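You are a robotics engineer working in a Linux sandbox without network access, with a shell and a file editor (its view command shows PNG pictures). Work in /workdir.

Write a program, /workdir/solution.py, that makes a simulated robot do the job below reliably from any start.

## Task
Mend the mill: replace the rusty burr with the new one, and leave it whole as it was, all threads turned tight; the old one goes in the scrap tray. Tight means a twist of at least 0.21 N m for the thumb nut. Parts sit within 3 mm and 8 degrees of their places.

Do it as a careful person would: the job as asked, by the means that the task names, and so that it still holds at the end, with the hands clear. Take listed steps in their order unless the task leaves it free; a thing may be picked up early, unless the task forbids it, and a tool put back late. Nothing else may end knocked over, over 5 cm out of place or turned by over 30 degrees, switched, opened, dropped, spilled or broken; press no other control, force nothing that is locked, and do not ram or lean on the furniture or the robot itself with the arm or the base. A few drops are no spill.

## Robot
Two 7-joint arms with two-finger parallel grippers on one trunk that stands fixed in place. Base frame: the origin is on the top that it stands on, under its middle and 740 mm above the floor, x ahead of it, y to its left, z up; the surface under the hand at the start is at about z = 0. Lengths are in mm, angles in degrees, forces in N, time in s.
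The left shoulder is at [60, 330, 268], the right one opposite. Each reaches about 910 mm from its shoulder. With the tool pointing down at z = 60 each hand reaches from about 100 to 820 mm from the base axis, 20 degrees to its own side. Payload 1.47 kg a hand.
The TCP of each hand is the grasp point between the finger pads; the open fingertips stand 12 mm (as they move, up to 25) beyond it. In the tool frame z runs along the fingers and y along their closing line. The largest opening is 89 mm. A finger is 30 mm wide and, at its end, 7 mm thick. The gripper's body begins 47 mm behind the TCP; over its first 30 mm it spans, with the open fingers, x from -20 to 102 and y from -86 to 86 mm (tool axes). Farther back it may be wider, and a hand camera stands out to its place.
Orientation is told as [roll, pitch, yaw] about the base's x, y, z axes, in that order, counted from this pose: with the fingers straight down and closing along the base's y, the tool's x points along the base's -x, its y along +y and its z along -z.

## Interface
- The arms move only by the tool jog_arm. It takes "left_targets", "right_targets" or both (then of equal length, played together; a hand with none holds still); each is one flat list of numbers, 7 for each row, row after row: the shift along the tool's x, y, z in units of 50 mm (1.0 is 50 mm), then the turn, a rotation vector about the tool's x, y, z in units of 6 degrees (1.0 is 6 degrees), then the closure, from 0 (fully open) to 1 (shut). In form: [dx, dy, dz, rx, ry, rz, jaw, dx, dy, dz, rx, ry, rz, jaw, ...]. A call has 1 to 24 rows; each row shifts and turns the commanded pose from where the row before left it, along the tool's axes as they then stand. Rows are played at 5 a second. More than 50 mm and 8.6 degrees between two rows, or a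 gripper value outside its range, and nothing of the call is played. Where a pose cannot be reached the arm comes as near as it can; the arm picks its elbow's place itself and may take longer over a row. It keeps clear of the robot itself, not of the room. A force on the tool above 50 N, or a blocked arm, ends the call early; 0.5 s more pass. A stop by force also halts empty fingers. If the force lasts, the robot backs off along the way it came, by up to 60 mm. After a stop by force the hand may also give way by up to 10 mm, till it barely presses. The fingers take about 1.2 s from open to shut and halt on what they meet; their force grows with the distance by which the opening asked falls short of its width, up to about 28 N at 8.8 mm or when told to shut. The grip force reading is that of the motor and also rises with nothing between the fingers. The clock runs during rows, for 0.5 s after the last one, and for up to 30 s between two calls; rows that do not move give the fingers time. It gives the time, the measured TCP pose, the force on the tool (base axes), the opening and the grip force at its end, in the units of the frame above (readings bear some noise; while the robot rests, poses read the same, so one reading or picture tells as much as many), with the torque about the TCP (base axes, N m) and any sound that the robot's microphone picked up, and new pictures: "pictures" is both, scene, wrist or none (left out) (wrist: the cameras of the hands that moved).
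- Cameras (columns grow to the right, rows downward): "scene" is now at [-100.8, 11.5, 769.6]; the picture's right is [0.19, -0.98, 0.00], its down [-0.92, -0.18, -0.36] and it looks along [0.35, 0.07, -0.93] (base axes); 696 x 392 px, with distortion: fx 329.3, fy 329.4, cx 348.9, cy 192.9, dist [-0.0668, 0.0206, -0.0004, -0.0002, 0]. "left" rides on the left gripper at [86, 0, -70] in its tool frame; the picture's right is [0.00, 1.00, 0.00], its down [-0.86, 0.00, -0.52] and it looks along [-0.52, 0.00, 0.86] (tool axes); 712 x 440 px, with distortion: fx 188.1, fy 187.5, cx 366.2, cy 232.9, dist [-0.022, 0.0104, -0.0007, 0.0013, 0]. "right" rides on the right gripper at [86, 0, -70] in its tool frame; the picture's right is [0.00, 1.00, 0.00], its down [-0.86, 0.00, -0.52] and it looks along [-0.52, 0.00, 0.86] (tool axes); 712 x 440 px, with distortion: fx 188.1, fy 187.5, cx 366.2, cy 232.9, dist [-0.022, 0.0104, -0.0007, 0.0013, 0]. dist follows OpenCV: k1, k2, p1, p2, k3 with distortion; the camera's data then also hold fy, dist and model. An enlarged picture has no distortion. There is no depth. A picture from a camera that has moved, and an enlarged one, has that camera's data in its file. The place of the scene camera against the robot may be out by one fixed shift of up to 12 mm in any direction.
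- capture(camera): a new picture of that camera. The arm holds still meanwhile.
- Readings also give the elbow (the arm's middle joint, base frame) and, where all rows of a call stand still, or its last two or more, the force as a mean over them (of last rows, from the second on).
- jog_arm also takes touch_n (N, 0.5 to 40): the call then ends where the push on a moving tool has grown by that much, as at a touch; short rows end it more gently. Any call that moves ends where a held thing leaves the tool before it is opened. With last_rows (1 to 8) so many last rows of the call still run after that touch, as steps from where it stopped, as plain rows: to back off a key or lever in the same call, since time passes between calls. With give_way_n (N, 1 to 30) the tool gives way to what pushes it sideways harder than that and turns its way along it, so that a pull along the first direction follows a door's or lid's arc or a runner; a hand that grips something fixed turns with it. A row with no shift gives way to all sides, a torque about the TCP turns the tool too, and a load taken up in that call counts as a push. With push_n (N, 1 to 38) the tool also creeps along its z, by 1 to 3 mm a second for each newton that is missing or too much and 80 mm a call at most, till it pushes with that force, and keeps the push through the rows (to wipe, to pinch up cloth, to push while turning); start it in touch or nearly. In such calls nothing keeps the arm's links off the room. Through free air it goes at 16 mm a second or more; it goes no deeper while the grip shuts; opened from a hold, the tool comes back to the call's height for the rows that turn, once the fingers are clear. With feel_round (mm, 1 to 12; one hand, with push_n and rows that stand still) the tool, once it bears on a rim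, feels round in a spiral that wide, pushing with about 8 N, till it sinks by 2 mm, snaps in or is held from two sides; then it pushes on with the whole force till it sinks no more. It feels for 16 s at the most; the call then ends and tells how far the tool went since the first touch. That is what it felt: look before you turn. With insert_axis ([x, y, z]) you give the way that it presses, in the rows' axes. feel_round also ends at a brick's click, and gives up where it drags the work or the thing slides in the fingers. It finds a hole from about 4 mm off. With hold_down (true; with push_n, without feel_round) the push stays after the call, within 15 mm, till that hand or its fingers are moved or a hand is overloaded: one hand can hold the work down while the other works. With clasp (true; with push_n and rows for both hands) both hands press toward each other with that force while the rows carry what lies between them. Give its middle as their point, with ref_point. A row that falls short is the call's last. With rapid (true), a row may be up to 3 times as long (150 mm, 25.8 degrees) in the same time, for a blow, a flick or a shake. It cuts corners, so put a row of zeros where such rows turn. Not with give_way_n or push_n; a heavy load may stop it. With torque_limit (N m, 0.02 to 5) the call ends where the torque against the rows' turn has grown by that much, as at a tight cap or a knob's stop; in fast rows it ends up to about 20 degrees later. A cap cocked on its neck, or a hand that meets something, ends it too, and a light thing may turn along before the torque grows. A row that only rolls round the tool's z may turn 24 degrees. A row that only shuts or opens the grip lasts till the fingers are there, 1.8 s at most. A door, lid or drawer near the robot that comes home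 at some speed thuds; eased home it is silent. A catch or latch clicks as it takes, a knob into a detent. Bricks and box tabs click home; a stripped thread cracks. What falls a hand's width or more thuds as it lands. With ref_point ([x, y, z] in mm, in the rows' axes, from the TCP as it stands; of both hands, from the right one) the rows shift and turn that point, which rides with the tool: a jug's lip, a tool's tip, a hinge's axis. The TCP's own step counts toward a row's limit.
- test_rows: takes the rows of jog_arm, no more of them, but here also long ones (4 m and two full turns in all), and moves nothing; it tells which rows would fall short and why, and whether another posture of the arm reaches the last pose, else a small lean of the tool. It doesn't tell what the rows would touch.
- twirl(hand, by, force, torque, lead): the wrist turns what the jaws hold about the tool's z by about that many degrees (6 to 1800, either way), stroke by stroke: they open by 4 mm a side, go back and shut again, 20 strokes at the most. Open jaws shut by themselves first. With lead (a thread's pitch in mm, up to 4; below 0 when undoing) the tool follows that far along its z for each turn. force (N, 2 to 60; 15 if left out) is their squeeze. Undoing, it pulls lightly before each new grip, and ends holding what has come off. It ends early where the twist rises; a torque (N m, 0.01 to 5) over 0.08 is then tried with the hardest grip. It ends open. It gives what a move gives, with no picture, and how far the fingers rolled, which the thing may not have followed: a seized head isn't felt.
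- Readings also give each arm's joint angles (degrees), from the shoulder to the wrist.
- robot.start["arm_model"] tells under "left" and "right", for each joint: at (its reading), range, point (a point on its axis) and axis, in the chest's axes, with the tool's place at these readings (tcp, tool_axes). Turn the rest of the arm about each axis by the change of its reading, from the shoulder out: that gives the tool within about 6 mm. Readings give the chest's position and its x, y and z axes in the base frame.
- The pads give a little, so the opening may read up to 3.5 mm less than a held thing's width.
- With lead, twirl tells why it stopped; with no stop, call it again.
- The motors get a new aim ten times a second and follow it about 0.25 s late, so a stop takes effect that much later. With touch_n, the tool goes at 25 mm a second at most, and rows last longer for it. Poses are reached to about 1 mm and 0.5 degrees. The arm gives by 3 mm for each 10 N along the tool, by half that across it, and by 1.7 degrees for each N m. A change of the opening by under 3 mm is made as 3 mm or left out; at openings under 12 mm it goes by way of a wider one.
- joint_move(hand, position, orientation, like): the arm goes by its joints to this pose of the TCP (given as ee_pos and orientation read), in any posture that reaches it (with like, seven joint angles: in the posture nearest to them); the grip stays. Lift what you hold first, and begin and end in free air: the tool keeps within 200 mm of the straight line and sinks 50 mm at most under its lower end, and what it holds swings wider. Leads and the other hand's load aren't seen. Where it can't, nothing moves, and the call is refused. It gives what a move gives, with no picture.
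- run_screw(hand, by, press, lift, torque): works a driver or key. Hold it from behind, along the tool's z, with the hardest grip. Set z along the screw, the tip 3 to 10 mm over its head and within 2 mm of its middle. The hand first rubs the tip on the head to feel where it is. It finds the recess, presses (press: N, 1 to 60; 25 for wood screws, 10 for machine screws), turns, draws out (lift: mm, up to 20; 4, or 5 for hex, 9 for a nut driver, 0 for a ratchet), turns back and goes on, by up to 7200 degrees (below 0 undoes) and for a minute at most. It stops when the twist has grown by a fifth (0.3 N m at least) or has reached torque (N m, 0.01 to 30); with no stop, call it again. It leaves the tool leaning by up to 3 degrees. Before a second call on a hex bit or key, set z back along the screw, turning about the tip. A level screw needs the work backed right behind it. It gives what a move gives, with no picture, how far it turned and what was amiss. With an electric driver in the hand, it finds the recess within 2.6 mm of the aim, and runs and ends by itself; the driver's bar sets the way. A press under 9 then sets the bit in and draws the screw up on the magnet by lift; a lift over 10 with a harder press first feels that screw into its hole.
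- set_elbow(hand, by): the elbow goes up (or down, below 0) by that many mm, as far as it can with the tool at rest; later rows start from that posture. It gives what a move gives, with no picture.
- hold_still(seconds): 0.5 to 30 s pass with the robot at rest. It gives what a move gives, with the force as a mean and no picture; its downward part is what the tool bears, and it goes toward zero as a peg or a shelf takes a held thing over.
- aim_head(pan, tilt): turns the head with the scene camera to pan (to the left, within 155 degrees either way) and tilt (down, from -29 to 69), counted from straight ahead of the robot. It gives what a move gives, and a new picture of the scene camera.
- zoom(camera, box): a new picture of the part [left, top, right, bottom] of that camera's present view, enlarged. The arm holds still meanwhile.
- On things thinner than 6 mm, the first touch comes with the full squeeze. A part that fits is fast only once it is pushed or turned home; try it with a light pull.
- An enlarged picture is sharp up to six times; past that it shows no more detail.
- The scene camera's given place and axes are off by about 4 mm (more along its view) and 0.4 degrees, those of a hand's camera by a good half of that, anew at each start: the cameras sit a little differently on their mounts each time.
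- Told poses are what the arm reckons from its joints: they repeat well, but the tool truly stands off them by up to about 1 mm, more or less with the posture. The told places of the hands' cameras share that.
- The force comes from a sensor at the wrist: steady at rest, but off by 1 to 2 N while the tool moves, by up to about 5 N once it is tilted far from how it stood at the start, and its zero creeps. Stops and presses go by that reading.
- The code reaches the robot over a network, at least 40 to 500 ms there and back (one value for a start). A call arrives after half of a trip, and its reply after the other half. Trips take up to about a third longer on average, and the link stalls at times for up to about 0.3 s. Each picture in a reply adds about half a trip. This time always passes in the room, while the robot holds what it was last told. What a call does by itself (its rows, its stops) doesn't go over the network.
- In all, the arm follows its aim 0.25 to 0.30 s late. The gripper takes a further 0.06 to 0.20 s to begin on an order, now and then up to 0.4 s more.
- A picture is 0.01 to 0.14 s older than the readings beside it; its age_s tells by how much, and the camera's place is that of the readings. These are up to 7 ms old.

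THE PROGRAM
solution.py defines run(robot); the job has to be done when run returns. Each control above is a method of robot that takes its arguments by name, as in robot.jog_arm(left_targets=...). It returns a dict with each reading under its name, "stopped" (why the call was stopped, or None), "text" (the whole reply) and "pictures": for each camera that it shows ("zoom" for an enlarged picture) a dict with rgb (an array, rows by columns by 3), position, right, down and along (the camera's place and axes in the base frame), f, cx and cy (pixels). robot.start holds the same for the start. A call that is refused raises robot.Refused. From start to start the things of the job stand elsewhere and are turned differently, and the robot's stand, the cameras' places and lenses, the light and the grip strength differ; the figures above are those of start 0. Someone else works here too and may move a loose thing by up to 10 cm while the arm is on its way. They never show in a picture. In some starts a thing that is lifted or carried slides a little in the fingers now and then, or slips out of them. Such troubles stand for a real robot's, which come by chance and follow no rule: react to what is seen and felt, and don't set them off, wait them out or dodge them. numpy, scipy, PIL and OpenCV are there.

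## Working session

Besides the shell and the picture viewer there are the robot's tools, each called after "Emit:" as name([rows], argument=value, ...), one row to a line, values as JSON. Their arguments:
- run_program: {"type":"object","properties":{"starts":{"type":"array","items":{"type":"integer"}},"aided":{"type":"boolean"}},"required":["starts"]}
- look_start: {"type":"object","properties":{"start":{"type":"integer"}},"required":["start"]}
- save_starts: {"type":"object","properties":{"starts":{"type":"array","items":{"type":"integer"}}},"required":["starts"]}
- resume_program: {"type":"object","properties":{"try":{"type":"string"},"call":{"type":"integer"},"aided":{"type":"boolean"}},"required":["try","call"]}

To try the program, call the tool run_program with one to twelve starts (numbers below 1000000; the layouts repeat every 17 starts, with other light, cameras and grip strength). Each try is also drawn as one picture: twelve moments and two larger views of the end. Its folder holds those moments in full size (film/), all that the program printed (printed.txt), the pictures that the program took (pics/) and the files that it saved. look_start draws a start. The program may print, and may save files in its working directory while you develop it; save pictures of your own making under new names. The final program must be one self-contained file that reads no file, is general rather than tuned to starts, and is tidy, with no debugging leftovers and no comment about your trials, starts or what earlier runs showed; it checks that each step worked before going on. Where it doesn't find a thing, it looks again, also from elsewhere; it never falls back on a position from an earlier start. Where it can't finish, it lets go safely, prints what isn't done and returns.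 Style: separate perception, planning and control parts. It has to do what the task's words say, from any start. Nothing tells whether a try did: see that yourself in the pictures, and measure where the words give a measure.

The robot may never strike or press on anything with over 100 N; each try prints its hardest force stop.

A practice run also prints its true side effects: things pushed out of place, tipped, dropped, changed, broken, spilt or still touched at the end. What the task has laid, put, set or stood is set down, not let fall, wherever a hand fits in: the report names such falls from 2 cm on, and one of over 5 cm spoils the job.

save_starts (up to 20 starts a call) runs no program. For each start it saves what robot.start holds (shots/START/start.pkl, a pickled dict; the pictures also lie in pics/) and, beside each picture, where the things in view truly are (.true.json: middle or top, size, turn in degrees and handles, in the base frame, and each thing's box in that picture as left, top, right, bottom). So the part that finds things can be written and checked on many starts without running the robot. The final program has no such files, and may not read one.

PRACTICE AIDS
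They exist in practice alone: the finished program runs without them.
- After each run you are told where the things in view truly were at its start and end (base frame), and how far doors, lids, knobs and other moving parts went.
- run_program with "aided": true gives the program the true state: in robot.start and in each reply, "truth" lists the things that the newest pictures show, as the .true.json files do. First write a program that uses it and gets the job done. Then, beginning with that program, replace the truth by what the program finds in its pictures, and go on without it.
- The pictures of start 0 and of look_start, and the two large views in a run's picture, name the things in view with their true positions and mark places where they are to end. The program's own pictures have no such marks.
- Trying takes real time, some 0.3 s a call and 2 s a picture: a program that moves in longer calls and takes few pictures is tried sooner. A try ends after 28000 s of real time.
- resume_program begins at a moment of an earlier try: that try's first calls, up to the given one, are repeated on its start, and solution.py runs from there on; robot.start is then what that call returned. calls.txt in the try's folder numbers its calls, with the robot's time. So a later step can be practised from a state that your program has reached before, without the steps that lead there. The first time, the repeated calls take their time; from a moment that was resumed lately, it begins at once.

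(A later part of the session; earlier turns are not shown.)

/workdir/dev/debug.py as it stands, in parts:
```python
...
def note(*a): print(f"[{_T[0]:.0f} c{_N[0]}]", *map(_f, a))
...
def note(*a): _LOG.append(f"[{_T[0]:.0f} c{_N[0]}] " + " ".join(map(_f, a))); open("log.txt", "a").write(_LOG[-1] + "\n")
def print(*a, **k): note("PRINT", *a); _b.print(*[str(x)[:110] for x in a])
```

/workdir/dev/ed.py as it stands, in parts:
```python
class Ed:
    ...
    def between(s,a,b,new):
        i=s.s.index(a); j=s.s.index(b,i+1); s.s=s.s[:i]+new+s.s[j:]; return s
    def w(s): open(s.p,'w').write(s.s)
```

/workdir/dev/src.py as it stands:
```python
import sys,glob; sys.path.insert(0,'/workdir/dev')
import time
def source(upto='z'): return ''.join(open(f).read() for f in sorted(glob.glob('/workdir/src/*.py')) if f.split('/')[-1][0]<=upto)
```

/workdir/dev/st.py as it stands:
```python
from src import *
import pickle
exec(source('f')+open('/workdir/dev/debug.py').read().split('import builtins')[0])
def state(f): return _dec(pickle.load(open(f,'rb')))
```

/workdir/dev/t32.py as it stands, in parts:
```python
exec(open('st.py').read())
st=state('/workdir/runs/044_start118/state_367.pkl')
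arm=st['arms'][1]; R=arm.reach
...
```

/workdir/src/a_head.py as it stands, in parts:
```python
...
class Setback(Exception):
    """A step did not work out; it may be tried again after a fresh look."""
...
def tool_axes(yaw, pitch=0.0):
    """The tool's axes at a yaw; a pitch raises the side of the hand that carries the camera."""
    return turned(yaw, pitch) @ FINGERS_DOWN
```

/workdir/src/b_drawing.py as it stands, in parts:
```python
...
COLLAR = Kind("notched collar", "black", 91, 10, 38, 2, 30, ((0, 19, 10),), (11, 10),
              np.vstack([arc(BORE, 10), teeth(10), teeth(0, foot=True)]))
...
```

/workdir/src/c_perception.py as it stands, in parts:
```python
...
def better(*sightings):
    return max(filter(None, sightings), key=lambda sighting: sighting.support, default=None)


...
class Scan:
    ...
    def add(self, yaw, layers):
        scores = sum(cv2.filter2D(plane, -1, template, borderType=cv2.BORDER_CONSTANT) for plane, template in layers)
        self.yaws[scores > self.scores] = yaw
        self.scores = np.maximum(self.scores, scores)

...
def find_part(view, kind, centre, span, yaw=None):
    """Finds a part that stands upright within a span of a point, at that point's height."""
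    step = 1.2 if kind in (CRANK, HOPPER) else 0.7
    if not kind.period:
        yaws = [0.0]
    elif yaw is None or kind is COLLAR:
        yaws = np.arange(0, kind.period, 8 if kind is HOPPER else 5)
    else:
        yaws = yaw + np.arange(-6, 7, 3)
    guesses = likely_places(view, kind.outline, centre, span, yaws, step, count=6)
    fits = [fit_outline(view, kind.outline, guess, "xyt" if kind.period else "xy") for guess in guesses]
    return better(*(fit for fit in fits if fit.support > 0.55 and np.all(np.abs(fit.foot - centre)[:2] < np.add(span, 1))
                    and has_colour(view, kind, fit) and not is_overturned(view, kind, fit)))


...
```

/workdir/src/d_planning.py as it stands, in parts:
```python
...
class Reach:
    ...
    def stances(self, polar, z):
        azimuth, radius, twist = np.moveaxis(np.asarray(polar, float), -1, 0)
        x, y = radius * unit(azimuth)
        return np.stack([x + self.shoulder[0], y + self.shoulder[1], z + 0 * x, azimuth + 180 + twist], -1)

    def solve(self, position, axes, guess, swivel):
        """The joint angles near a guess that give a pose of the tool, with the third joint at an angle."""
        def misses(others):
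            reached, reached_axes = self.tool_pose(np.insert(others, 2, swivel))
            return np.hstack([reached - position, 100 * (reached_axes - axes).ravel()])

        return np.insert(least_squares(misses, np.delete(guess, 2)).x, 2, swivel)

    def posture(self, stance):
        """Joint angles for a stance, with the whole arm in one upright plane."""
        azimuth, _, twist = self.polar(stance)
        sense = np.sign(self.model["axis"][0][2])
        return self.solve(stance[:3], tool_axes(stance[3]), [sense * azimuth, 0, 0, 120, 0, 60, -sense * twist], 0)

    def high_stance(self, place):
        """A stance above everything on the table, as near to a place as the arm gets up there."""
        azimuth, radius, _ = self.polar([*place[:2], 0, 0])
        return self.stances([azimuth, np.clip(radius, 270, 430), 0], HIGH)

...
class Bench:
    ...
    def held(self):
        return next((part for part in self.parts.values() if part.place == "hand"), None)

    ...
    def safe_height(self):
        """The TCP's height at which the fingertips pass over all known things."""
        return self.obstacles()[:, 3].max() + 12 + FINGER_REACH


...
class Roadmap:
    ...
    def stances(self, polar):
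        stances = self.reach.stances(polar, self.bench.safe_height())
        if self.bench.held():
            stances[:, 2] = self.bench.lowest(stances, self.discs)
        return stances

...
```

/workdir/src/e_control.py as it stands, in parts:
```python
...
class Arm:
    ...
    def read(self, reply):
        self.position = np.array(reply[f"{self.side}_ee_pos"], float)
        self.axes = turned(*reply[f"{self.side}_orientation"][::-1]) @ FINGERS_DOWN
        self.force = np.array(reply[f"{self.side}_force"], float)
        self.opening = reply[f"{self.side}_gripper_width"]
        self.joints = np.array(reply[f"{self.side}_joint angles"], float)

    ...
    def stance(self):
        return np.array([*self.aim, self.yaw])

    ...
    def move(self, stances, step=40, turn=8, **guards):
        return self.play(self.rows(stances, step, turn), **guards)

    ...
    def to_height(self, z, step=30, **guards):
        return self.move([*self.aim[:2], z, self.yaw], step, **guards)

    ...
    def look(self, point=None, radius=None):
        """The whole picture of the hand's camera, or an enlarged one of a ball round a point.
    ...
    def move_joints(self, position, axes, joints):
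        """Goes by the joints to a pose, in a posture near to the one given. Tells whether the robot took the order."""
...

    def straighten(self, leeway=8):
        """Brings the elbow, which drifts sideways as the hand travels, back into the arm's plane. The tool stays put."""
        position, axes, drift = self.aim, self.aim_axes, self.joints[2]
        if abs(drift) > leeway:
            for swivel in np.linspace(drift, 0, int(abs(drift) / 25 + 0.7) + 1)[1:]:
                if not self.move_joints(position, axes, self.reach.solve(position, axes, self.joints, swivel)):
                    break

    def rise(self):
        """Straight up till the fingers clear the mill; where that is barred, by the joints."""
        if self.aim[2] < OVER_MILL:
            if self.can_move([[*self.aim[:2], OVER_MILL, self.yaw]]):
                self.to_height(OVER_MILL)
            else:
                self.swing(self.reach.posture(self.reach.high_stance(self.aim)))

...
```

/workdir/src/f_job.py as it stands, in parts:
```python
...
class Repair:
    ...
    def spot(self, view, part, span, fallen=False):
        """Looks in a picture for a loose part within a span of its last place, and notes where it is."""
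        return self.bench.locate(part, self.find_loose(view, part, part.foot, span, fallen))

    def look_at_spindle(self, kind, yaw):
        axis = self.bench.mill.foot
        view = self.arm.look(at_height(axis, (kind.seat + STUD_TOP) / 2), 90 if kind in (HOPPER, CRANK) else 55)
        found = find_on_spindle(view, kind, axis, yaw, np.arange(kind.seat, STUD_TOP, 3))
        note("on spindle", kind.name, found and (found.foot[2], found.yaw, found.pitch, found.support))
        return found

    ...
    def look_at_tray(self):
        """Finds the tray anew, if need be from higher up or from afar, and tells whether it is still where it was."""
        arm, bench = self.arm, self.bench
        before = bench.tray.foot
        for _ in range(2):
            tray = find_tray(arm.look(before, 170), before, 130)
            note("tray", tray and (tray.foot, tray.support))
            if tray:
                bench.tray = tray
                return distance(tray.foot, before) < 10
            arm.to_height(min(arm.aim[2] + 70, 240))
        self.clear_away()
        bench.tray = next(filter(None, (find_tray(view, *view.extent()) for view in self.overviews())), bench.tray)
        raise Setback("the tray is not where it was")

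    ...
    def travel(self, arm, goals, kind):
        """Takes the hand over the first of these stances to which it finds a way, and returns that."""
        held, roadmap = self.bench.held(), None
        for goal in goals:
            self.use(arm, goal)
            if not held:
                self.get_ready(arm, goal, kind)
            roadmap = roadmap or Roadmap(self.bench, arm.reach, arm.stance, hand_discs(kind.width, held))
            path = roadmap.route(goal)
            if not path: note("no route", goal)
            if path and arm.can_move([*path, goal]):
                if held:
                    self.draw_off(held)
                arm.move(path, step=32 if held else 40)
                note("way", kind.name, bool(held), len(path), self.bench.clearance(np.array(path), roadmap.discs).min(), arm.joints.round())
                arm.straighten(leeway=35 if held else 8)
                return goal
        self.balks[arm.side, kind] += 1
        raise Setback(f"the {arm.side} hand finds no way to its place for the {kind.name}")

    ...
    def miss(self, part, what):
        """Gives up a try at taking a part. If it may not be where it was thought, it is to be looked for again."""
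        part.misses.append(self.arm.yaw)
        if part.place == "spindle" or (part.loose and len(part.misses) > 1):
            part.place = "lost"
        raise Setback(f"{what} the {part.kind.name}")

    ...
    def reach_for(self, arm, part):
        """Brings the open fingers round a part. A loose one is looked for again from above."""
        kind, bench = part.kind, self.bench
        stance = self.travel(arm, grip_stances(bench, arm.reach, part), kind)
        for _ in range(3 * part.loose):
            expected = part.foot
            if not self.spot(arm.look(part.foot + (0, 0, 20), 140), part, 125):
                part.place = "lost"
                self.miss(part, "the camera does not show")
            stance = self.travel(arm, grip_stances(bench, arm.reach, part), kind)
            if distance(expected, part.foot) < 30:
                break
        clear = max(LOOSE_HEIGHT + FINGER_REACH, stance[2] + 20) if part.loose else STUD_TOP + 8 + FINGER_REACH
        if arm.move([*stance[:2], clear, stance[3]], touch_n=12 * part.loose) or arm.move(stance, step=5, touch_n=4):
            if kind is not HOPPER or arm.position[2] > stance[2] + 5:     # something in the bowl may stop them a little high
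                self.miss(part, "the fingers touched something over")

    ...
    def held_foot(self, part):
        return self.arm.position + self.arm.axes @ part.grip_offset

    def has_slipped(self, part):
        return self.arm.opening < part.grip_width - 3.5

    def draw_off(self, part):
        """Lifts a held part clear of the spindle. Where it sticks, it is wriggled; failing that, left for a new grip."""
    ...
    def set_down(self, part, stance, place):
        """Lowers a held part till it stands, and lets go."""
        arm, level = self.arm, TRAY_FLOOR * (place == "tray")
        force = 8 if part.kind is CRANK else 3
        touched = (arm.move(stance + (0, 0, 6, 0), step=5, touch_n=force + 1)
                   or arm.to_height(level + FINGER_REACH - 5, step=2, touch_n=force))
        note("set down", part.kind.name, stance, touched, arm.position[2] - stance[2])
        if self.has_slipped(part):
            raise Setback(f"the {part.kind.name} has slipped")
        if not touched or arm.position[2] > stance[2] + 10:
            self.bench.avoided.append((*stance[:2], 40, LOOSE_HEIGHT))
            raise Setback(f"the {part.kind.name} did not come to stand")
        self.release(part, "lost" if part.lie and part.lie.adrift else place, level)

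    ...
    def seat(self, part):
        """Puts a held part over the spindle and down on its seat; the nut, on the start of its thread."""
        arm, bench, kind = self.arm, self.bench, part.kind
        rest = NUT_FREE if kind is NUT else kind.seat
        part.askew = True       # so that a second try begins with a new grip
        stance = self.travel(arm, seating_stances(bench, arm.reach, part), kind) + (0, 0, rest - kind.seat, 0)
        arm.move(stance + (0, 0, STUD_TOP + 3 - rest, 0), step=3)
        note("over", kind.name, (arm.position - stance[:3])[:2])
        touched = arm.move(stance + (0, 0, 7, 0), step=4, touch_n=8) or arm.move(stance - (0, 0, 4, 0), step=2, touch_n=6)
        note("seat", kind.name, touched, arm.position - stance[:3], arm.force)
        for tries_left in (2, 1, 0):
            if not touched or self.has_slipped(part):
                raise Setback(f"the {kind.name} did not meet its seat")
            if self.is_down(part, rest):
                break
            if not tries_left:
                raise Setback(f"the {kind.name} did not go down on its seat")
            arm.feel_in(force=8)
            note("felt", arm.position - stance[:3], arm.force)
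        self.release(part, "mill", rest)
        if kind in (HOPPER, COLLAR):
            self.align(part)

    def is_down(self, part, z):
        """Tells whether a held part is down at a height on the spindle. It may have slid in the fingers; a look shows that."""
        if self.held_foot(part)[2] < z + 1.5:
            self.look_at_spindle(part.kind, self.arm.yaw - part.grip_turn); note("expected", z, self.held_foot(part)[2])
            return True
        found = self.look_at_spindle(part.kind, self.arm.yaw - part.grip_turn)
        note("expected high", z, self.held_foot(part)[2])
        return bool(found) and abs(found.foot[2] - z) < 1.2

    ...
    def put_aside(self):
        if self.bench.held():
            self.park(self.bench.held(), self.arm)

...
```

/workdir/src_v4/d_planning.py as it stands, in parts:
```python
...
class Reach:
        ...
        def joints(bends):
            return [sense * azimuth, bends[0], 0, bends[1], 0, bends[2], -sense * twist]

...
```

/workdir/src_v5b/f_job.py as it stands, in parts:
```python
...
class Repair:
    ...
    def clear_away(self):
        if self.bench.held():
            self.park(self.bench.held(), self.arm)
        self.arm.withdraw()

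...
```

```bash
cd /workdir/dev && cat > t34.py <<'E'
exec(open('st.py').read())
st=state('/workdir/runs/044_start118/state_367.pkl')
np.set_printoptions(precision=0,suppress=True)
for arm in st['arms']:
    R=arm.reach
    def elbow(joints):
        points = np.array([*R.model["point"], R.model["tcp"]], float); axes=np.array(R.model["axis"], float)
        for i, change in enumerate(np.radians(np.subtract(joints, R.model["at"]))):
            turn = Rotation.from_rotvec(axes[i] * change / np.linalg.norm(axes[i])).as_matrix().T
            points[i + 1:] = (points[i + 1:] - points[i]) @ turn + points[i]; axes[i + 1:] = axes[i + 1:] @ turn
        return points[3]+R.chest
    for az,r,z in ((0,155,118),(-50,170,54),(50,170,54),(0,200,27)):
        s=R.stances([az,r,0],z); q=R.posture(s)
        print(arm.side,az,r,z,q[3].round(),[ (sw,elbow(R.solve(s[:3],tool_axes(s[3]),q,sw))) for sw in (-25,25)])
E
python3 t34.py; cat ed.py
```

```text
left 0 155 118 183.0 [(-25, array([-197.,  440.,  370.])), (25, array([-197.,  220.,  370.]))]
left -50 170 54 188.0 [(-25, array([-25., 527., 474.])), (25, array([-119.,  448.,  474.]))]
left 50 170 54 188.0 [(-25, array([-119.,  212.,  474.])), (25, array([-25., 133., 474.]))]
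left 0 200 27 183.0 [(-25, array([-31., 375., 548.])), (25, array([-31., 285., 548.]))]
right 0 155 118 183.0 [(-25, array([-197., -440.,  369.])), (25, array([-197., -220.,  369.]))]
right -50 170 54 188.0 [(-25, array([-119., -212.,  474.])), (25, array([ -25., -133.,  474.]))]
right 50 170 54 188.0 [(-25, array([ -25., -527.,  474.])), (25, array([-119., -449.,  474.]))]
right 0 200 27 183.0 [(-25, array([ -31., -375.,  548.])), (25, array([ -31., -285.,  548.]))]
class Ed:
    def __init__(s,p): s.p='/workdir/src/'+p; s.s=open(s.p).read()
    def r(s,a,b):
        assert s.s.count(a)==1,(s.s.count(a),a[:80]); s.s=s.s.replace(a,b); return s
    def between(s,a,b,new):
        i=s.s.index(a); j=s.s.index(b,i+1); s.s=s.s[:i]+new+s.s[j:]; return s
    def w(s): open(s.p,'w').write(s.s)
```

```bash
cd /workdir && cp -r src src_v6 && cd dev && cat > /tmp/e.py <<'E'
from ed import Ed
Ed('c_perception.py').r('''    return better(*(fit for fit in fits if fit.support > 0.55 and np.all(np.abs(fit.foot - centre)[:2] < np.add(span, 1))
''','''    enough = 0.47 if kind is COLLAR else 0.55       # the collar's near teeth are black on black
    return better(*(fit for fit in fits if fit.support > enough and np.all(np.abs(fit.foot - centre)[:2] < np.add(span, 1))
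''').w()
Ed('d_planning.py').r('''    def high_stance(self, place):
''','''    def swivel(self, stance):
        """The third joint's angle for going to a stance. Where the arm cannot fold up enough, its elbow has to swing out."""
        return -25 * (self.posture(stance[:4])[3] > self.model["range"][3][1] - 1)

    def high_stance(self, place):
''').w()
Ed('e_control.py').between('    def straighten(self','    def rise(','''    def straighten(self, swivel=0, leeway=8):
        """Brings the elbow, which drifts sideways as the hand travels, back to an angle from the arm's plane. The tool stays put."""
        position, axes, drift = self.aim, self.aim_axes, abs(self.joints[2] - swivel)
        if drift > leeway:
            for angle in np.linspace(self.joints[2], swivel, int(drift / 25 + 0.7) + 1)[1:]:
                if not self.move_joints(position, axes, self.reach.solve(position, axes, self.joints, angle)):
                    break

''').w()
Ed('f_job.py').r('self.clear_away()','self.put_aside()').r('''        held, roadmap = self.bench.held(), None
        for goal in goals:
''','''        held, roadmap = self.bench.held(), None
        if held and abs(arm.joints[2]) > 50:
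            self.draw_off(held)
            arm.to_height(max(arm.aim[2] + 8, self.bench.safe_height()))
            arm.straighten()
        for goal in goals:
''').r('''                arm.straighten(leeway=35 if held else 8)
''','''                swivel = arm.reach.swivel(goal)
                arm.straighten(swivel, leeway=35 if held and not swivel else 8)
''').r('''            if not self.spot(arm.look(part.foot + (0, 0, 20), 140), part, 125):
                part.place = "lost"
                self.miss(part, "the camera does not show")
            stance''','''            if not self.spot_near(arm, part):
                self.miss(part, "the camera does not show")
            stance''').r('''            if not self.spot(arm.look(part.foot + (0, 0, 20), 140), part, 125):
                part.place = "lost"
        self.bring''','''            self.spot_near(arm, part)
        self.bring''').r('''    def look_at_spindle(self''','''    def spot_near(self, arm, part):
        """Looks for an upright part from above, widely and then more closely. One that does not show is lost."""
        found = any(self.spot(arm.look(part.foot + (0, 0, 20), radius), part, radius - 15) for radius in (140, 70))
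        if not found:
            part.place = "lost"
        return found

    def look_at_spindle(self''').r('''        touched = arm.move(stance + (0, 0, 7, 0), step=4, touch_n=8) or arm.move(stance - (0, 0, 4, 0), step=2, touch_n=6)
        note("seat", kind.name, touched, arm.position''','''        if not arm.move(stance + (0, 0, 7, 0), step=4, touch_n=8):
            arm.move(stance - (0, 0, 4, 0), step=2, touch_n=6)
        note("seat", kind.name, arm.joints.round(), arm.position''').r('''            if not touched or self.has_slipped(part):
                raise Setback(f"the {kind.name} did not meet its seat")
''','''            if self.has_slipped(part):
                raise Setback(f"the {kind.name} has slipped")
''').r('''            self.look_at_spindle(part.kind, self.arm.yaw - part.grip_turn); note("expected", z, self.held_foot(part)[2])
''','').w()
E
PYTHONPATH=. python3 /tmp/e.py && cd .. && dev/build.sh | grep -v "unused local"
```

```text
unused top: ['CRANK_SOLIDS', 'ball', 'restored', 'true']
unused methods: []
1984 solution.py
```

Emit:
run_program(starts=[135,128,124,119,122,127,129,134,120,130,132,121], aided=true)

```text
start 135: the program ran to its end; ended at 728 s after 460 calls; force stops 0; side effects: none; picture: runs/047_start135/film.png
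truly, at the start (base frame, mm): new burr middle [266.0, -172.0, 20.0], turned 16.0 degrees; brass bush middle [212.0, -300.0, 74.0], turned -90.0 degrees; brass hopper middle [212.0, -300.0, 68.0], turned -90.0 degrees; notched collar middle [212.0, -300.0, 96.0], turned -90.0 degrees; mill crank middle [212.0, -345.0, 121.0], turned -90.0 degrees; thumb nut middle [212.0, -300.0, 118.0], turned -90.0 degrees; rusty burr middle [212.0, -300.0, 46.0], turned -90.0 degrees; scrap tray top [188.0, 94.0, 4.0], turned -89.0 degrees; leaflet middle [492.0, -125.0, 133.0], turned -98.0 degrees; scrap tray middle [188.0, 94.0, 13.0], turned -89.0 degrees
truly, at the end (base frame, mm): new burr middle [213.0, -300.0, 46.0], turned -68.0 degrees; brass bush middle [213.0, -300.0, 74.0], turned -90.0 degrees; brass hopper middle [213.0, -300.0, 68.0], turned -90.0 degrees; notched collar middle [212.0, -300.0, 96.0], turned -92.0 degrees; mill crank middle [211.0, -345.0, 121.0], turned -92.0 degrees; thumb nut middle [212.0, -300.0, 118.0], turned 101.0 degrees; rusty burr middle [198.0, 90.0, 24.0], turned -30.0 degrees; scrap tray top [188.0, 94.0, 4.0], turned -89.0 degrees; scrap tray middle [188.0, 94.0, 13.0], turned -89.0 degrees
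The mill is mended.

start 128: the program ran to its end; ended at 844 s after 458 calls; force stops 0; side effects: none; picture: runs/047_start128/film.png
truly, at the start (base frame, mm): new burr middle [249.0, 35.0, 20.0], turned 65.0 degrees; brass bush middle [212.0, -300.0, 74.0], turned -90.0 degrees; brass hopper middle [212.0, -300.0, 68.0], turned -90.0 degrees; notched collar middle [212.0, -300.0, 96.0], turned -90.0 degrees; mill crank middle [212.0, -345.0, 121.0], turned -90.0 degrees; thumb nut middle [212.0, -300.0, 118.0], turned -90.0 degrees; rusty burr middle [212.0, -300.0, 46.0], turned -90.0 degrees; scrap tray top [135.0, -113.0, 4.0], turned 147.0 degrees; leaflet middle [493.0, -260.0, 133.0], turned -100.0 degrees; scrap tray middle [135.0, -113.0, 13.0], turned 147.0 degrees
truly, at the end (base frame, mm): new burr middle [213.0, -300.0, 46.0], turned 5.0 degrees; brass bush middle [212.0, -300.0, 74.0], turned -82.0 degrees; brass hopper middle [212.0, -300.0, 68.0], turned -90.0 degrees; notched collar middle [212.0, -300.0, 96.0], turned -90.0 degrees; mill crank middle [212.0, -345.0, 121.0], turned -91.0 degrees; thumb nut middle [212.0, -300.0, 118.0], turned 99.0 degrees; rusty burr middle [142.0, -115.0, 24.0], turned -94.0 degrees; scrap tray top [135.0, -113.0, 4.0], turned 147.0 degrees; scrap tray middle [135.0, -113.0, 13.0], turned 147.0 degrees
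The mill is mended.

start 124: the program ran to its end; ended at 901 s after 521 calls; force stops 0; side effects: none; picture: runs/047_start124/film.png
truly, at the start (base frame, mm): new burr middle [215.0, -94.0, 20.0], turned 111.0 degrees; brass bush middle [212.0, -250.0, 74.0], turned -90.0 degrees; brass hopper middle [212.0, -250.0, 68.0], turned -90.0 degrees; notched collar middle [212.0, -250.0, 96.0], turned -90.0 degrees; mill crank middle [212.0, -295.0, 121.0], turned -90.0 degrees; thumb nut middle [212.0, -250.0, 118.0], turned -90.0 degrees; rusty burr middle [212.0, -250.0, 46.0], turned -90.0 degrees; scrap tray top [115.0, 166.0, 4.0], turned -3.0 degrees; leaflet middle [504.0, -85.0, 133.0], turned -94.0 degrees
truly, at the end (base frame, mm): new burr middle [212.0, -251.0, 46.0], turned 81.0 degrees; brass hopper middle [212.0, -250.0, 68.0], turned -91.0 degrees; notched collar middle [212.0, -250.0, 96.0], turned -90.0 degrees; mill crank middle [211.0, -295.0, 121.0], turned -92.0 degrees; thumb nut middle [212.0, -250.0, 118.0], turned 116.0 degrees; rusty burr middle [114.0, 159.0, 24.0], turned -60.0 degrees; scrap tray top [115.0, 166.0, 4.0], turned -3.0 degrees; scrap tray middle [115.0, 166.0, 13.0], turned -3.0 degrees
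Setback: the fingers are not round the bush
Setback: the camera does not show the bush
The mill is mended.

start 119: the program ran to its end; ended at 791 s after 441 calls; force stops 0; side effects: none; picture: runs/047_start119/film.png
truly, at the start (base frame, mm): new burr middle [105.0, -14.0, 20.0], turned -28.0 degrees; brass bush middle [212.0, -100.0, 74.0], turned -90.0 degrees; brass hopper middle [212.0, -100.0, 68.0], turned -90.0 degrees; notched collar middle [212.0, -100.0, 96.0], turned -90.0 degrees; mill crank middle [212.0, -145.0, 121.0], turned -90.0 degrees; thumb nut middle [212.0, -100.0, 118.0], turned -90.0 degrees; rusty burr middle [212.0, -100.0, 46.0], turned -90.0 degrees; scrap tray top [247.0, 167.0, 4.0], turned 88.0 degrees; leaflet middle [512.0, -68.0, 133.0], turned -92.0 degrees; scrap tray middle [247.0, 167.0, 13.0], turned 88.0 degrees
truly, at the end (base frame, mm): new burr middle [212.0, -101.0, 46.0], turned -29.0 degrees; brass hopper middle [212.0, -100.0, 68.0], turned -90.0 degrees; notched collar middle [212.0, -101.0, 96.0], turned -90.0 degrees; mill crank middle [234.0, 444.0, 21.0], turned 15.0 degrees; thumb nut middle [161.0, 60.0, 8.0], turned 155.0 degrees; rusty burr middle [247.0, 171.0, 24.0], turned -59.0 degrees; scrap tray top [247.0, 167.0, 4.0], turned 88.0 degrees; scrap tray middle [247.0, 167.0, 13.0], turned 88.0 degrees
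Setback: stopped in row 8 (left hand): the held thing left the tool; the commanded pose is now the measured one
Setback: the left hand finds no way to its place for the crank
Setback: the left hand finds no way to its place for the crank
Setback: the right hand finds no way to its place for the crank
Setback: the left hand finds no way to its place for the crank
Setback: the right hand finds no way to its place for the crank
Setback: the left hand finds no way to its place for the crank
Setback: the right hand finds no way to its place for the crank
Setback: the left hand finds no way to its place for the crank
Setback: the right hand finds no way to its place for the crank
Setback: the left hand finds no way to its place for the crank
Setback: the right hand finds no way to its place for the crank
Not done: put on the crank; screw the thumb nut tight; check the tray

start 122: the program ran to its end; ended at 778 s after 472 calls; force stops 0; side effects: none; picture: runs/047_start122/film.png
truly, at the start (base frame, mm): new burr middle [479.0, 273.0, 20.0], turned 60.0 degrees; brass hopper middle [150.0, 62.0, 68.0], turned -135.0 degrees; notched collar middle [150.0, 62.0, 96.0], turned -135.0 degrees; mill crank middle [118.0, 30.0, 121.0], turned -135.0 degrees; thumb nut middle [150.0, 62.0, 118.0], turned -135.0 degrees; rusty burr middle [150.0, 62.0, 46.0], turned -135.0 degrees; scrap tray top [279.0, 200.0, 4.0], turned -46.0 degrees; leaflet middle [524.0, 65.0, 133.0], turned -141.0 degrees; scrap tray middle [279.0, 200.0, 13.0], turned -46.0 degrees
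truly, at the end (base frame, mm): new burr middle [150.0, 62.0, 46.0], turned -52.0 degrees; brass bush middle [150.0, 62.0, 74.0], turned -138.0 degrees; brass hopper middle [151.0, 62.0, 68.0], turned -134.0 degrees; notched collar middle [150.0, 62.0, 96.0], turned -136.0 degrees; mill crank middle [118.0, 31.0, 121.0], turned -136.0 degrees; thumb nut middle [150.0, 62.0, 118.0], turned -82.0 degrees; rusty burr middle [280.0, 199.0, 24.0], turned -61.0 degrees; scrap tray top [279.0, 200.0, 4.0], turned -46.0 degrees; scrap tray middle [279.0, 200.0, 13.0], turned -46.0 degrees; leaflet middle [524.0, 65.0, 133.0], turned -141.0 degrees
The mill is mended.

start 127: the program ran to its end; ended at 781 s after 486 calls; force stops 0; side effects: none; picture: runs/047_start127/film.png
truly, at the start (base frame, mm): new burr middle [266.0, 41.0, 20.0], turned -126.0 degrees; brass bush middle [150.0, 62.0, 74.0], turned -135.0 degrees; brass hopper middle [150.0, 62.0, 68.0], turned -135.0 degrees; notched collar middle [150.0, 62.0, 96.0], turned -135.0 degrees; mill crank middle [118.0, 30.0, 121.0], turned -135.0 degrees; thumb nut middle [150.0, 62.0, 118.0], turned -135.0 degrees; rusty burr middle [150.0, 62.0, 46.0], turned -135.0 degrees; scrap tray top [227.0, 261.0, 4.0], turned 108.0 degrees; leaflet middle [451.0, -32.0, 133.0], turned -124.0 degrees; scrap tray middle [227.0, 261.0, 13.0], turned 108.0 degrees
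truly, at the end (base frame, mm): new burr middle [149.0, 62.0, 46.0], turned -142.0 degrees; brass hopper middle [150.0, 62.0, 68.0], turned -134.0 degrees; notched collar middle [150.0, 62.0, 96.0], turned -137.0 degrees; mill crank middle [117.0, 31.0, 121.0], turned -137.0 degrees; thumb nut middle [150.0, 62.0, 118.0], turned -81.0 degrees; rusty burr middle [230.0, 269.0, 24.0], turned -92.0 degrees; scrap tray top [227.0, 261.0, 4.0], turned 108.0 degrees; scrap tray middle [227.0, 261.0, 13.0], turned 108.0 degrees; leaflet middle [451.0, -32.0, 133.0], turned -124.0 degrees
The mill is mended.

start 129: the program ran to its end; ended at 788 s after 442 calls; force stops 0; side effects: none; picture: runs/047_start129/film.png
truly, at the start (base frame, mm): new burr middle [278.0, -192.0, 20.0], turned -179.0 degrees; brass bush middle [262.0, -350.0, 74.0], turned -90.0 degrees; brass hopper middle [262.0, -350.0, 68.0], turned -90.0 degrees; notched collar middle [262.0, -350.0, 96.0], turned -90.0 degrees; mill crank middle [262.0, -395.0, 121.0], turned -90.0 degrees; thumb nut middle [262.0, -350.0, 118.0], turned -90.0 degrees; rusty burr middle [262.0, -350.0, 46.0], turned -90.0 degrees; scrap tray top [160.0, 25.0, 4.0], turned -179.0 degrees; leaflet middle [529.0, -116.0, 133.0], turned -102.0 degrees; scrap tray middle [160.0, 25.0, 13.0], turned -179.0 degrees
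truly, at the end (base frame, mm): new burr middle [261.0, -350.0, 46.0], turned 37.0 degrees; brass bush middle [262.0, -350.0, 74.0], turned -90.0 degrees; brass hopper middle [262.0, -350.0, 68.0], turned -90.0 degrees; notched collar middle [262.0, -350.0, 96.0], turned -122.0 degrees; mill crank middle [260.0, -395.0, 121.0], turned -92.0 degrees; thumb nut middle [262.0, -350.0, 118.0], turned 114.0 degrees; rusty burr middle [163.0, 23.0, 24.0], turned -60.0 degrees; scrap tray top [160.0, 26.0, 4.0], turned -179.0 degrees; scrap tray middle [160.0, 26.0, 13.0], turned -179.0 degrees
Setback: stopped in row 15 (right hand): the held thing left the tool; the commanded pose is now the measured one
The mill is mended.

start 134: the program ran to its end; ended at 686 s after 431 calls; force stops 0; side effects: none; picture: runs/047_start134/film.png
truly, at the start (base frame, mm): new burr middle [167.0, 118.0, 20.0], turned 39.0 degrees; brass hopper middle [212.0, -200.0, 68.0], turned -90.0 degrees; notched collar middle [212.0, -200.0, 96.0], turned -90.0 degrees; mill crank middle [212.0, -245.0, 121.0], turned -90.0 degrees; thumb nut middle [212.0, -200.0, 118.0], turned -90.0 degrees; rusty burr middle [212.0, -200.0, 46.0], turned -90.0 degrees; scrap tray top [140.0, -18.0, 4.0], turned -22.0 degrees; leaflet middle [501.0, 38.0, 133.0], turned -76.0 degrees; scrap tray middle [140.0, -18.0, 13.0], turned -22.0 degrees
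truly, at the end (base frame, mm): new burr middle [212.0, -200.0, 46.0], turned -21.0 degrees; brass hopper middle [212.0, -200.0, 68.0], turned -89.0 degrees; notched collar middle [212.0, -200.0, 96.0], turned -91.0 degrees; mill crank middle [211.0, -245.0, 121.0], turned -92.0 degrees; thumb nut middle [212.0, -200.0, 118.0], turned 99.0 degrees; rusty burr middle [161.0, -17.0, 24.0], turned -119.0 degrees; scrap tray top [140.0, -18.0, 4.0], turned -22.0 degrees; scrap tray middle [140.0, -18.0, 13.0], turned -22.0 degrees
The mill is mended.

start 120: the program ran to its end; ended at 830 s after 523 calls; force stops 0; side effects: none; picture: runs/047_start120/film.png
truly, at the start (base frame, mm): new burr middle [146.0, 200.0, 20.0], turned -38.0 degrees; brass bush middle [150.0, 62.0, 74.0], turned -135.0 degrees; brass hopper middle [150.0, 62.0, 68.0], turned -135.0 degrees; notched collar middle [150.0, 62.0, 96.0], turned -135.0 degrees; mill crank middle [118.0, 30.0, 121.0], turned -135.0 degrees; thumb nut middle [150.0, 62.0, 118.0], turned -135.0 degrees; rusty burr middle [150.0, 62.0, 46.0], turned -135.0 degrees; scrap tray top [272.0, 233.0, 4.0], turned 127.0 degrees; leaflet middle [487.0, 76.0, 133.0], turned -116.0 degrees; scrap tray middle [272.0, 233.0, 13.0], turned 127.0 degrees
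truly, at the end (base frame, mm): new burr middle [150.0, 62.0, 46.0], turned 6.0 degrees; brass bush middle [150.0, 62.0, 74.0], turned -137.0 degrees; brass hopper middle [150.0, 62.0, 68.0], turned -135.0 degrees; notched collar middle [150.0, 62.0, 96.0], turned -135.0 degrees; mill crank middle [118.0, 31.0, 121.0], turned -137.0 degrees; thumb nut middle [150.0, 62.0, 118.0], turned 12.0 degrees; rusty burr middle [271.0, 239.0, 24.0], turned -61.0 degrees; scrap tray top [272.0, 233.0, 4.0], turned 127.0 degrees; leaflet middle [487.0, 76.0, 133.0], turned -116.0 degrees; scrap tray middle [272.0, 233.0, 13.0], turned 127.0 degrees
Setback: stopped in row 10 (left hand): the held thing left the tool; the commanded pose is now the measured one
Setback: the fingers are not round the new burr
The mill is mended.

start 130: the program ran to its end; ended at 2050 s after 1023 calls; force stops 0; side effects: none; picture: runs/047_start130/film.png
truly, at the start (base frame, mm): new burr middle [269.0, 389.0, 20.0], turned 144.0 degrees; brass hopper middle [150.0, 62.0, 68.0], turned -135.0 degrees; notched collar middle [150.0, 62.0, 96.0], turned -135.0 degrees; mill crank middle [118.0, 30.0, 121.0], turned -135.0 degrees; thumb nut middle [150.0, 62.0, 118.0], turned -135.0 degrees; rusty burr middle [150.0, 62.0, 46.0], turned -135.0 degrees; scrap tray top [250.0, 183.0, 4.0], turned -55.0 degrees; leaflet middle [500.0, 63.0, 133.0], turned -125.0 degrees; scrap tray middle [250.0, 183.0, 13.0], turned -55.0 degrees
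truly, at the end (base frame, mm): new burr middle [150.0, 62.0, 46.0], turned 161.0 degrees; brass bush middle [150.0, 62.0, 74.0], turned -140.0 degrees; brass hopper middle [317.0, 283.0, 39.0], turned -67.0 degrees; notched collar middle [222.0, -180.0, 5.0], turned 169.0 degrees; mill crank middle [129.0, -150.0, 21.0], turned -137.0 degrees; thumb nut middle [194.0, -42.0, 8.0], turned -35.0 degrees; rusty burr middle [246.0, 183.0, 24.0], turned -89.0 degrees; scrap tray top [236.0, 175.0, 4.0], turned -54.0 degrees; leaflet middle [500.0, 63.0, 133.0], turned -125.0 degrees; scrap tray middle [236.0, 175.0, 13.0], turned -54.0 degrees
Setback: stopped in row 9 (left hand): the held thing left the tool; the commanded pose is now the measured one
Setback: stopped in row 9 (left hand): the held thing left the tool; the commanded pose is now the measured one
Setback: the hopper is nowhere to be had
Setback: the hopper is nowhere to be had
Setback: the hopper is nowhere to be had
Setback: the hopper is nowhere to be had
Setback: the hopper is nowhere to be had
Setback: the hopper is nowhere to be had
Setback: the hopper is nowhere to be had
Setback: the hopper is nowhere to be had
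Setback: the hopper is nowhere to be had
Setback: the hopper is nowhere to be had
Setback: the hopper is nowhere to be had
Not done: put on the hopper; put on the notched collar; put on the crank; screw the thumb nut tight; check the

start 132: the program ran to its end; ended at 777 s after 490 calls; force stops 0; side effects: none; picture: runs/047_start132/film.png
truly, at the start (base frame, mm): new burr middle [229.0, 327.0, 20.0], turned -177.0 degrees; brass bush middle [150.0, 62.0, 74.0], turned -135.0 degrees; brass hopper middle [150.0, 62.0, 68.0], turned -135.0 degrees; notched collar middle [150.0, 62.0, 96.0], turned -135.0 degrees; mill crank middle [118.0, 30.0, 121.0], turned -135.0 degrees; thumb nut middle [150.0, 62.0, 118.0], turned -135.0 degrees; rusty burr middle [150.0, 62.0, 46.0], turned -135.0 degrees; scrap tray top [306.0, 227.0, 4.0], turned -117.0 degrees; leaflet middle [521.0, 35.0, 133.0], turned -126.0 degrees; scrap tray middle [306.0, 227.0, 13.0], turned -117.0 degrees
truly, at the end (base frame, mm): new burr middle [150.0, 62.0, 46.0], turned -133.0 degrees; brass bush middle [150.0, 62.0, 74.0], turned -140.0 degrees; brass hopper middle [150.0, 62.0, 68.0], turned -135.0 degrees; notched collar middle [150.0, 62.0, 96.0], turned -138.0 degrees; mill crank middle [118.0, 31.0, 121.0], turned -137.0 degrees; thumb nut middle [150.0, 62.0, 118.0], turned -82.0 degrees; rusty burr middle [311.0, 224.0, 24.0], turned -92.0 degrees; scrap tray top [306.0, 227.0, 4.0], turned -117.0 degrees; scrap tray middle [306.0, 227.0, 13.0], turned -117.0 degrees; leaflet middle [521.0, 35.0, 133.0], turned -126.0 degrees
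The mill is mended.

start 121: the program ran to its end; ended at 760 s after 458 calls; force stops 0; side effects: none; picture: runs/047_start121/film.png
truly, at the start (base frame, mm): new burr middle [268.0, 41.0, 20.0], turned 11.0 degrees; brass bush middle [212.0, -100.0, 74.0], turned -90.0 degrees; brass hopper middle [212.0, -100.0, 68.0], turned -90.0 degrees; notched collar middle [212.0, -100.0, 96.0], turned -90.0 degrees; mill crank middle [212.0, -145.0, 121.0], turned -90.0 degrees; thumb nut middle [212.0, -100.0, 118.0], turned -90.0 degrees; rusty burr middle [212.0, -100.0, 46.0], turned -90.0 degrees; scrap tray top [254.0, 323.0, 4.0], turned 141.0 degrees; leaflet middle [512.0, 31.0, 133.0], turned -75.0 degrees; scrap tray middle [254.0, 323.0, 13.0], turned 141.0 degrees
truly, at the end (base frame, mm): new burr middle [212.0, -100.0, 46.0], turned 58.0 degrees; brass hopper middle [212.0, -100.0, 68.0], turned -90.0 degrees; notched collar middle [212.0, -100.0, 96.0], turned -91.0 degrees; mill crank middle [211.0, -145.0, 121.0], turned -92.0 degrees; thumb nut middle [212.0, -100.0, 118.0], turned 108.0 degrees; rusty burr middle [250.0, 321.0, 24.0], turned -29.0 degrees; scrap tray top [254.0, 323.0, 4.0], turned 141.0 degrees; scrap tray middle [254.0, 323.0, 13.0], turned 141.0 degrees
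Setback: the fingers are not round the new burr
The mill is mended.
```

```bash
cd /workdir && grep -n "crank" runs/047_start119/log.txt | head -8 | cut -c1-170; grep -B8 -A42 "left the tool" runs/047_start119/log.txt | cut -c1-190 | head -70
```

```text
23:[214 c128] == next: lay the crank aside
24:[228 c135] way crank False 19 48.90 [ 79.   1.  -8. 124.   0.  55. -20.]
25:[235 c139] lift crank [-0.2  -0.21 27.2 ] -180.00
26:[242 c143] way crank True 8 42.22 [79. 34. -8. 95.  6. 51. -4.]
27:[247 c145] set down crank [ 239.86 -240.25   27.2   107.51] True -0.90
92:[561 c308] == next: put on the crank
93:[570 c314] way crank False 8 55.55 [ 58.  30.  18.  90. -10.  63.   6.]
94:[573 c317] spot crank ([ 240.86 -241.69    0.  ] [ 0.13 -1.73  0.  ] 287.51 0.88 None)
[561 c308] align notched collar 271.09 1.29
[561 c308] == next: put on the crank
[570 c314] way crank False 8 55.55 [ 58.  30.  18.  90. -10.  63.   6.]
[573 c317] spot crank ([ 240.86 -241.69    0.  ] [ 0.13 -1.73  0.  ] 287.51 0.88 None)
[578 c319] way crank False 2 56.08 [74. 29. -2. 90.  1. 62. -1.]
[587 c323] between crank ([-0.32  0.07  0.  ] 0.02 0.85)
[590 c326] between crank ([-0.09 -0.47  0.  ] -0.28 0.83)
[590 c326] lift crank [-0.2 -0.1 26.8] -179.73
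[595 c329]   STOP stopped in row 8 (left hand): the held thing left the tool; the commanded pose is now the measured one
[595 c329] PRINT Setback: stopped in row 8 (left hand): the held thing left the tool; the commanded pose is now the measured one
[597 c330] lost crank [ 207.01 -163.42  113.9 ]
[604 c336] way crank False 4 94.71 [ 70.   4.   3. 124.  -0.  52.   0.]
[606 c338] spot crank ([ 217.46 -275.97    0.  ] [  10.45 -112.55 -113.9 ] 170.00 0.61 1)
[617 c341] way crank False 8 51.76 [ 68.  25.   8.  95.  -4.  60. -14.]
[619 c343] spot crank ([ 217.86 -276.77    0.  ] [ 0.4 -0.8  0. ] 170.00 0.67 1)
[629 c346] way crank False 11 44.64 [77. 35. -3. 80.  2. 65. 63.]
[641 c351] lift crank [-2.63 -0.67 30.31] 0.00
[652 c354] way crank True 21 13.00 [  4. -30. -40. 172. -32.  37.  97.]
[665 c360] tipped [-97.5 -33.6 123.2 157.5 -32.4  50.1 153. ] [280.3 440.   34.2] 32.85 [ 0.  -0.8  0.4]
[683 c371] way crank False 6 41.20 [-27. -53. -11. 168. -10.  65. -27.]
[685 c374] spot crank ([191.62 432.98   0.  ] [-82.55 -32.99   0.  ] 14.70 0.83 None)
[685 c375]   test: left hand would fall short: row 5 (row 5: joint 2, 4 at its end (1 is at the shoulder); short by 25.0 mm and 0.0 degrees; another posture of the arm r
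[685 c375] PRINT Setback: the left hand finds no way to its place for the crank
[692 c379]   test: left hand would fall short: row 5 (row 5: joint 2, 4 at its end (1 is at the shoulder); short by 27.0 mm and 0.0 degrees; another posture of the arm r
[692 c379] PRINT Setback: the left hand finds no way to its place for the crank
[706 c386]   test: right hand would fall short: row 7, 8, 9, 10, 11, 12, 13, 14, 15, 16, 17, 18, 19, 20, 21 (row 7: the arm would meet the other arm; short by 7.0 mm and
[706 c387]   test: right hand would fall short: row 8, 9, 10, 11, 12, 13, 14, 15, 16, 17, 18, 19, 20, 21, 22 (row 8: the arm would meet the other arm; short by 40.0 mm a
[706 c387] PRINT Setback: the right hand finds no way to its place for the crank
[716 c393]   test: left hand would fall short: row 8 (row 8: joint 2, 4 at its end (1 is at the shoulder); short by 23.0 mm and 0.0 degrees; another posture of the arm r
[716 c393] PRINT Setback: the left hand finds no way to its place for the crank
[726 c399]   test: right hand would fall short: row 7, 8, 9, 10, 11, 12, 13, 14, 15, 16, 17, 18, 19, 20, 21 (row 7: the arm would meet the other arm; short by 7.0 mm and
[726 c400]   test: right hand would fall short: row 8, 9, 10, 11, 12, 13, 14, 15, 16, 17, 18, 19, 20, 21, 22 (row 8: the arm would meet the other arm; short by 41.0 mm a
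[726 c400] PRINT Setback: the right hand finds no way to its place for the crank
[737 c406]   test: left hand would fall short: row 9 (row 9: joint 2, 4 at its end (1 is at the shoulder); short by 23.0 mm and 0.0 degrees; another posture of the arm r
[737 c406] PRINT Setback: the left hand finds no way to its place for the crank
[746 c412]   test: right hand would fall short: row 7, 8, 9, 10, 11, 12, 13, 14, 15, 16, 17, 18, 19, 20, 21 (row 7: the arm would meet the other arm; short by 7.0 mm and
[746 c413]   test: right hand would fall short: row 8, 9, 10, 11, 12, 13, 14, 15, 16, 17, 18, 19, 20, 21, 22 (row 8: the arm would meet the other arm; short by 41.0 mm a
[746 c413] PRINT Setback: the right hand finds no way to its place for the crank
[758 c419]   test: left hand would fall short: row 9 (row 9: joint 2, 4 at its end (1 is at the shoulder); short by 29.0 mm and 0.0 degrees; another posture of the arm r
[758 c419] PRINT Setback: the left hand finds no way to its place for the crank
[768 c425]   test: right hand would fall short: row 7, 8, 9, 10, 11, 12, 13, 14, 15, 16, 17, 18, 19, 20, 21 (row 7: the arm would meet the other arm; short by 8.0 mm and
[768 c426]   test: right hand would fall short: row 8, 9, 10, 11, 12, 13, 14, 15, 16, 17, 18, 19, 20, 21, 22 (row 8: the arm would meet the other arm; short by 41.0 mm a
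[768 c426] PRINT Setback: the right hand finds no way to its place for the crank
[778 c432]   test: left hand would fall short: row 9 (row 9: joint 2, 4 at its end (1 is at the shoulder); short by 23.0 mm and 0.0 degrees; another posture of the arm r
[778 c432] PRINT Setback: the left hand finds no way to its place for the crank
[788 c438]   test: right hand would fall short: row 7, 8, 9, 10, 11, 12, 13, 14, 15, 16, 17, 18, 19, 20, 21 (row 7: the arm would meet the other arm; short by 7.0 mm and
[788 c439]   test: right hand would fall short: row 8, 9, 10, 11, 12, 13, 14, 15, 16, 17, 18, 19, 20, 21, 22 (row 8: the arm would meet the other arm; short by 41.0 mm a
[788 c439] PRINT Setback: the right hand finds no way to its place for the crank
[788 c439] == next: put on the crank
[790 c441] == next: put on the crank
[790 c441] PRINT Not done: put on the crank; screw the thumb nut tight; check the tray
```

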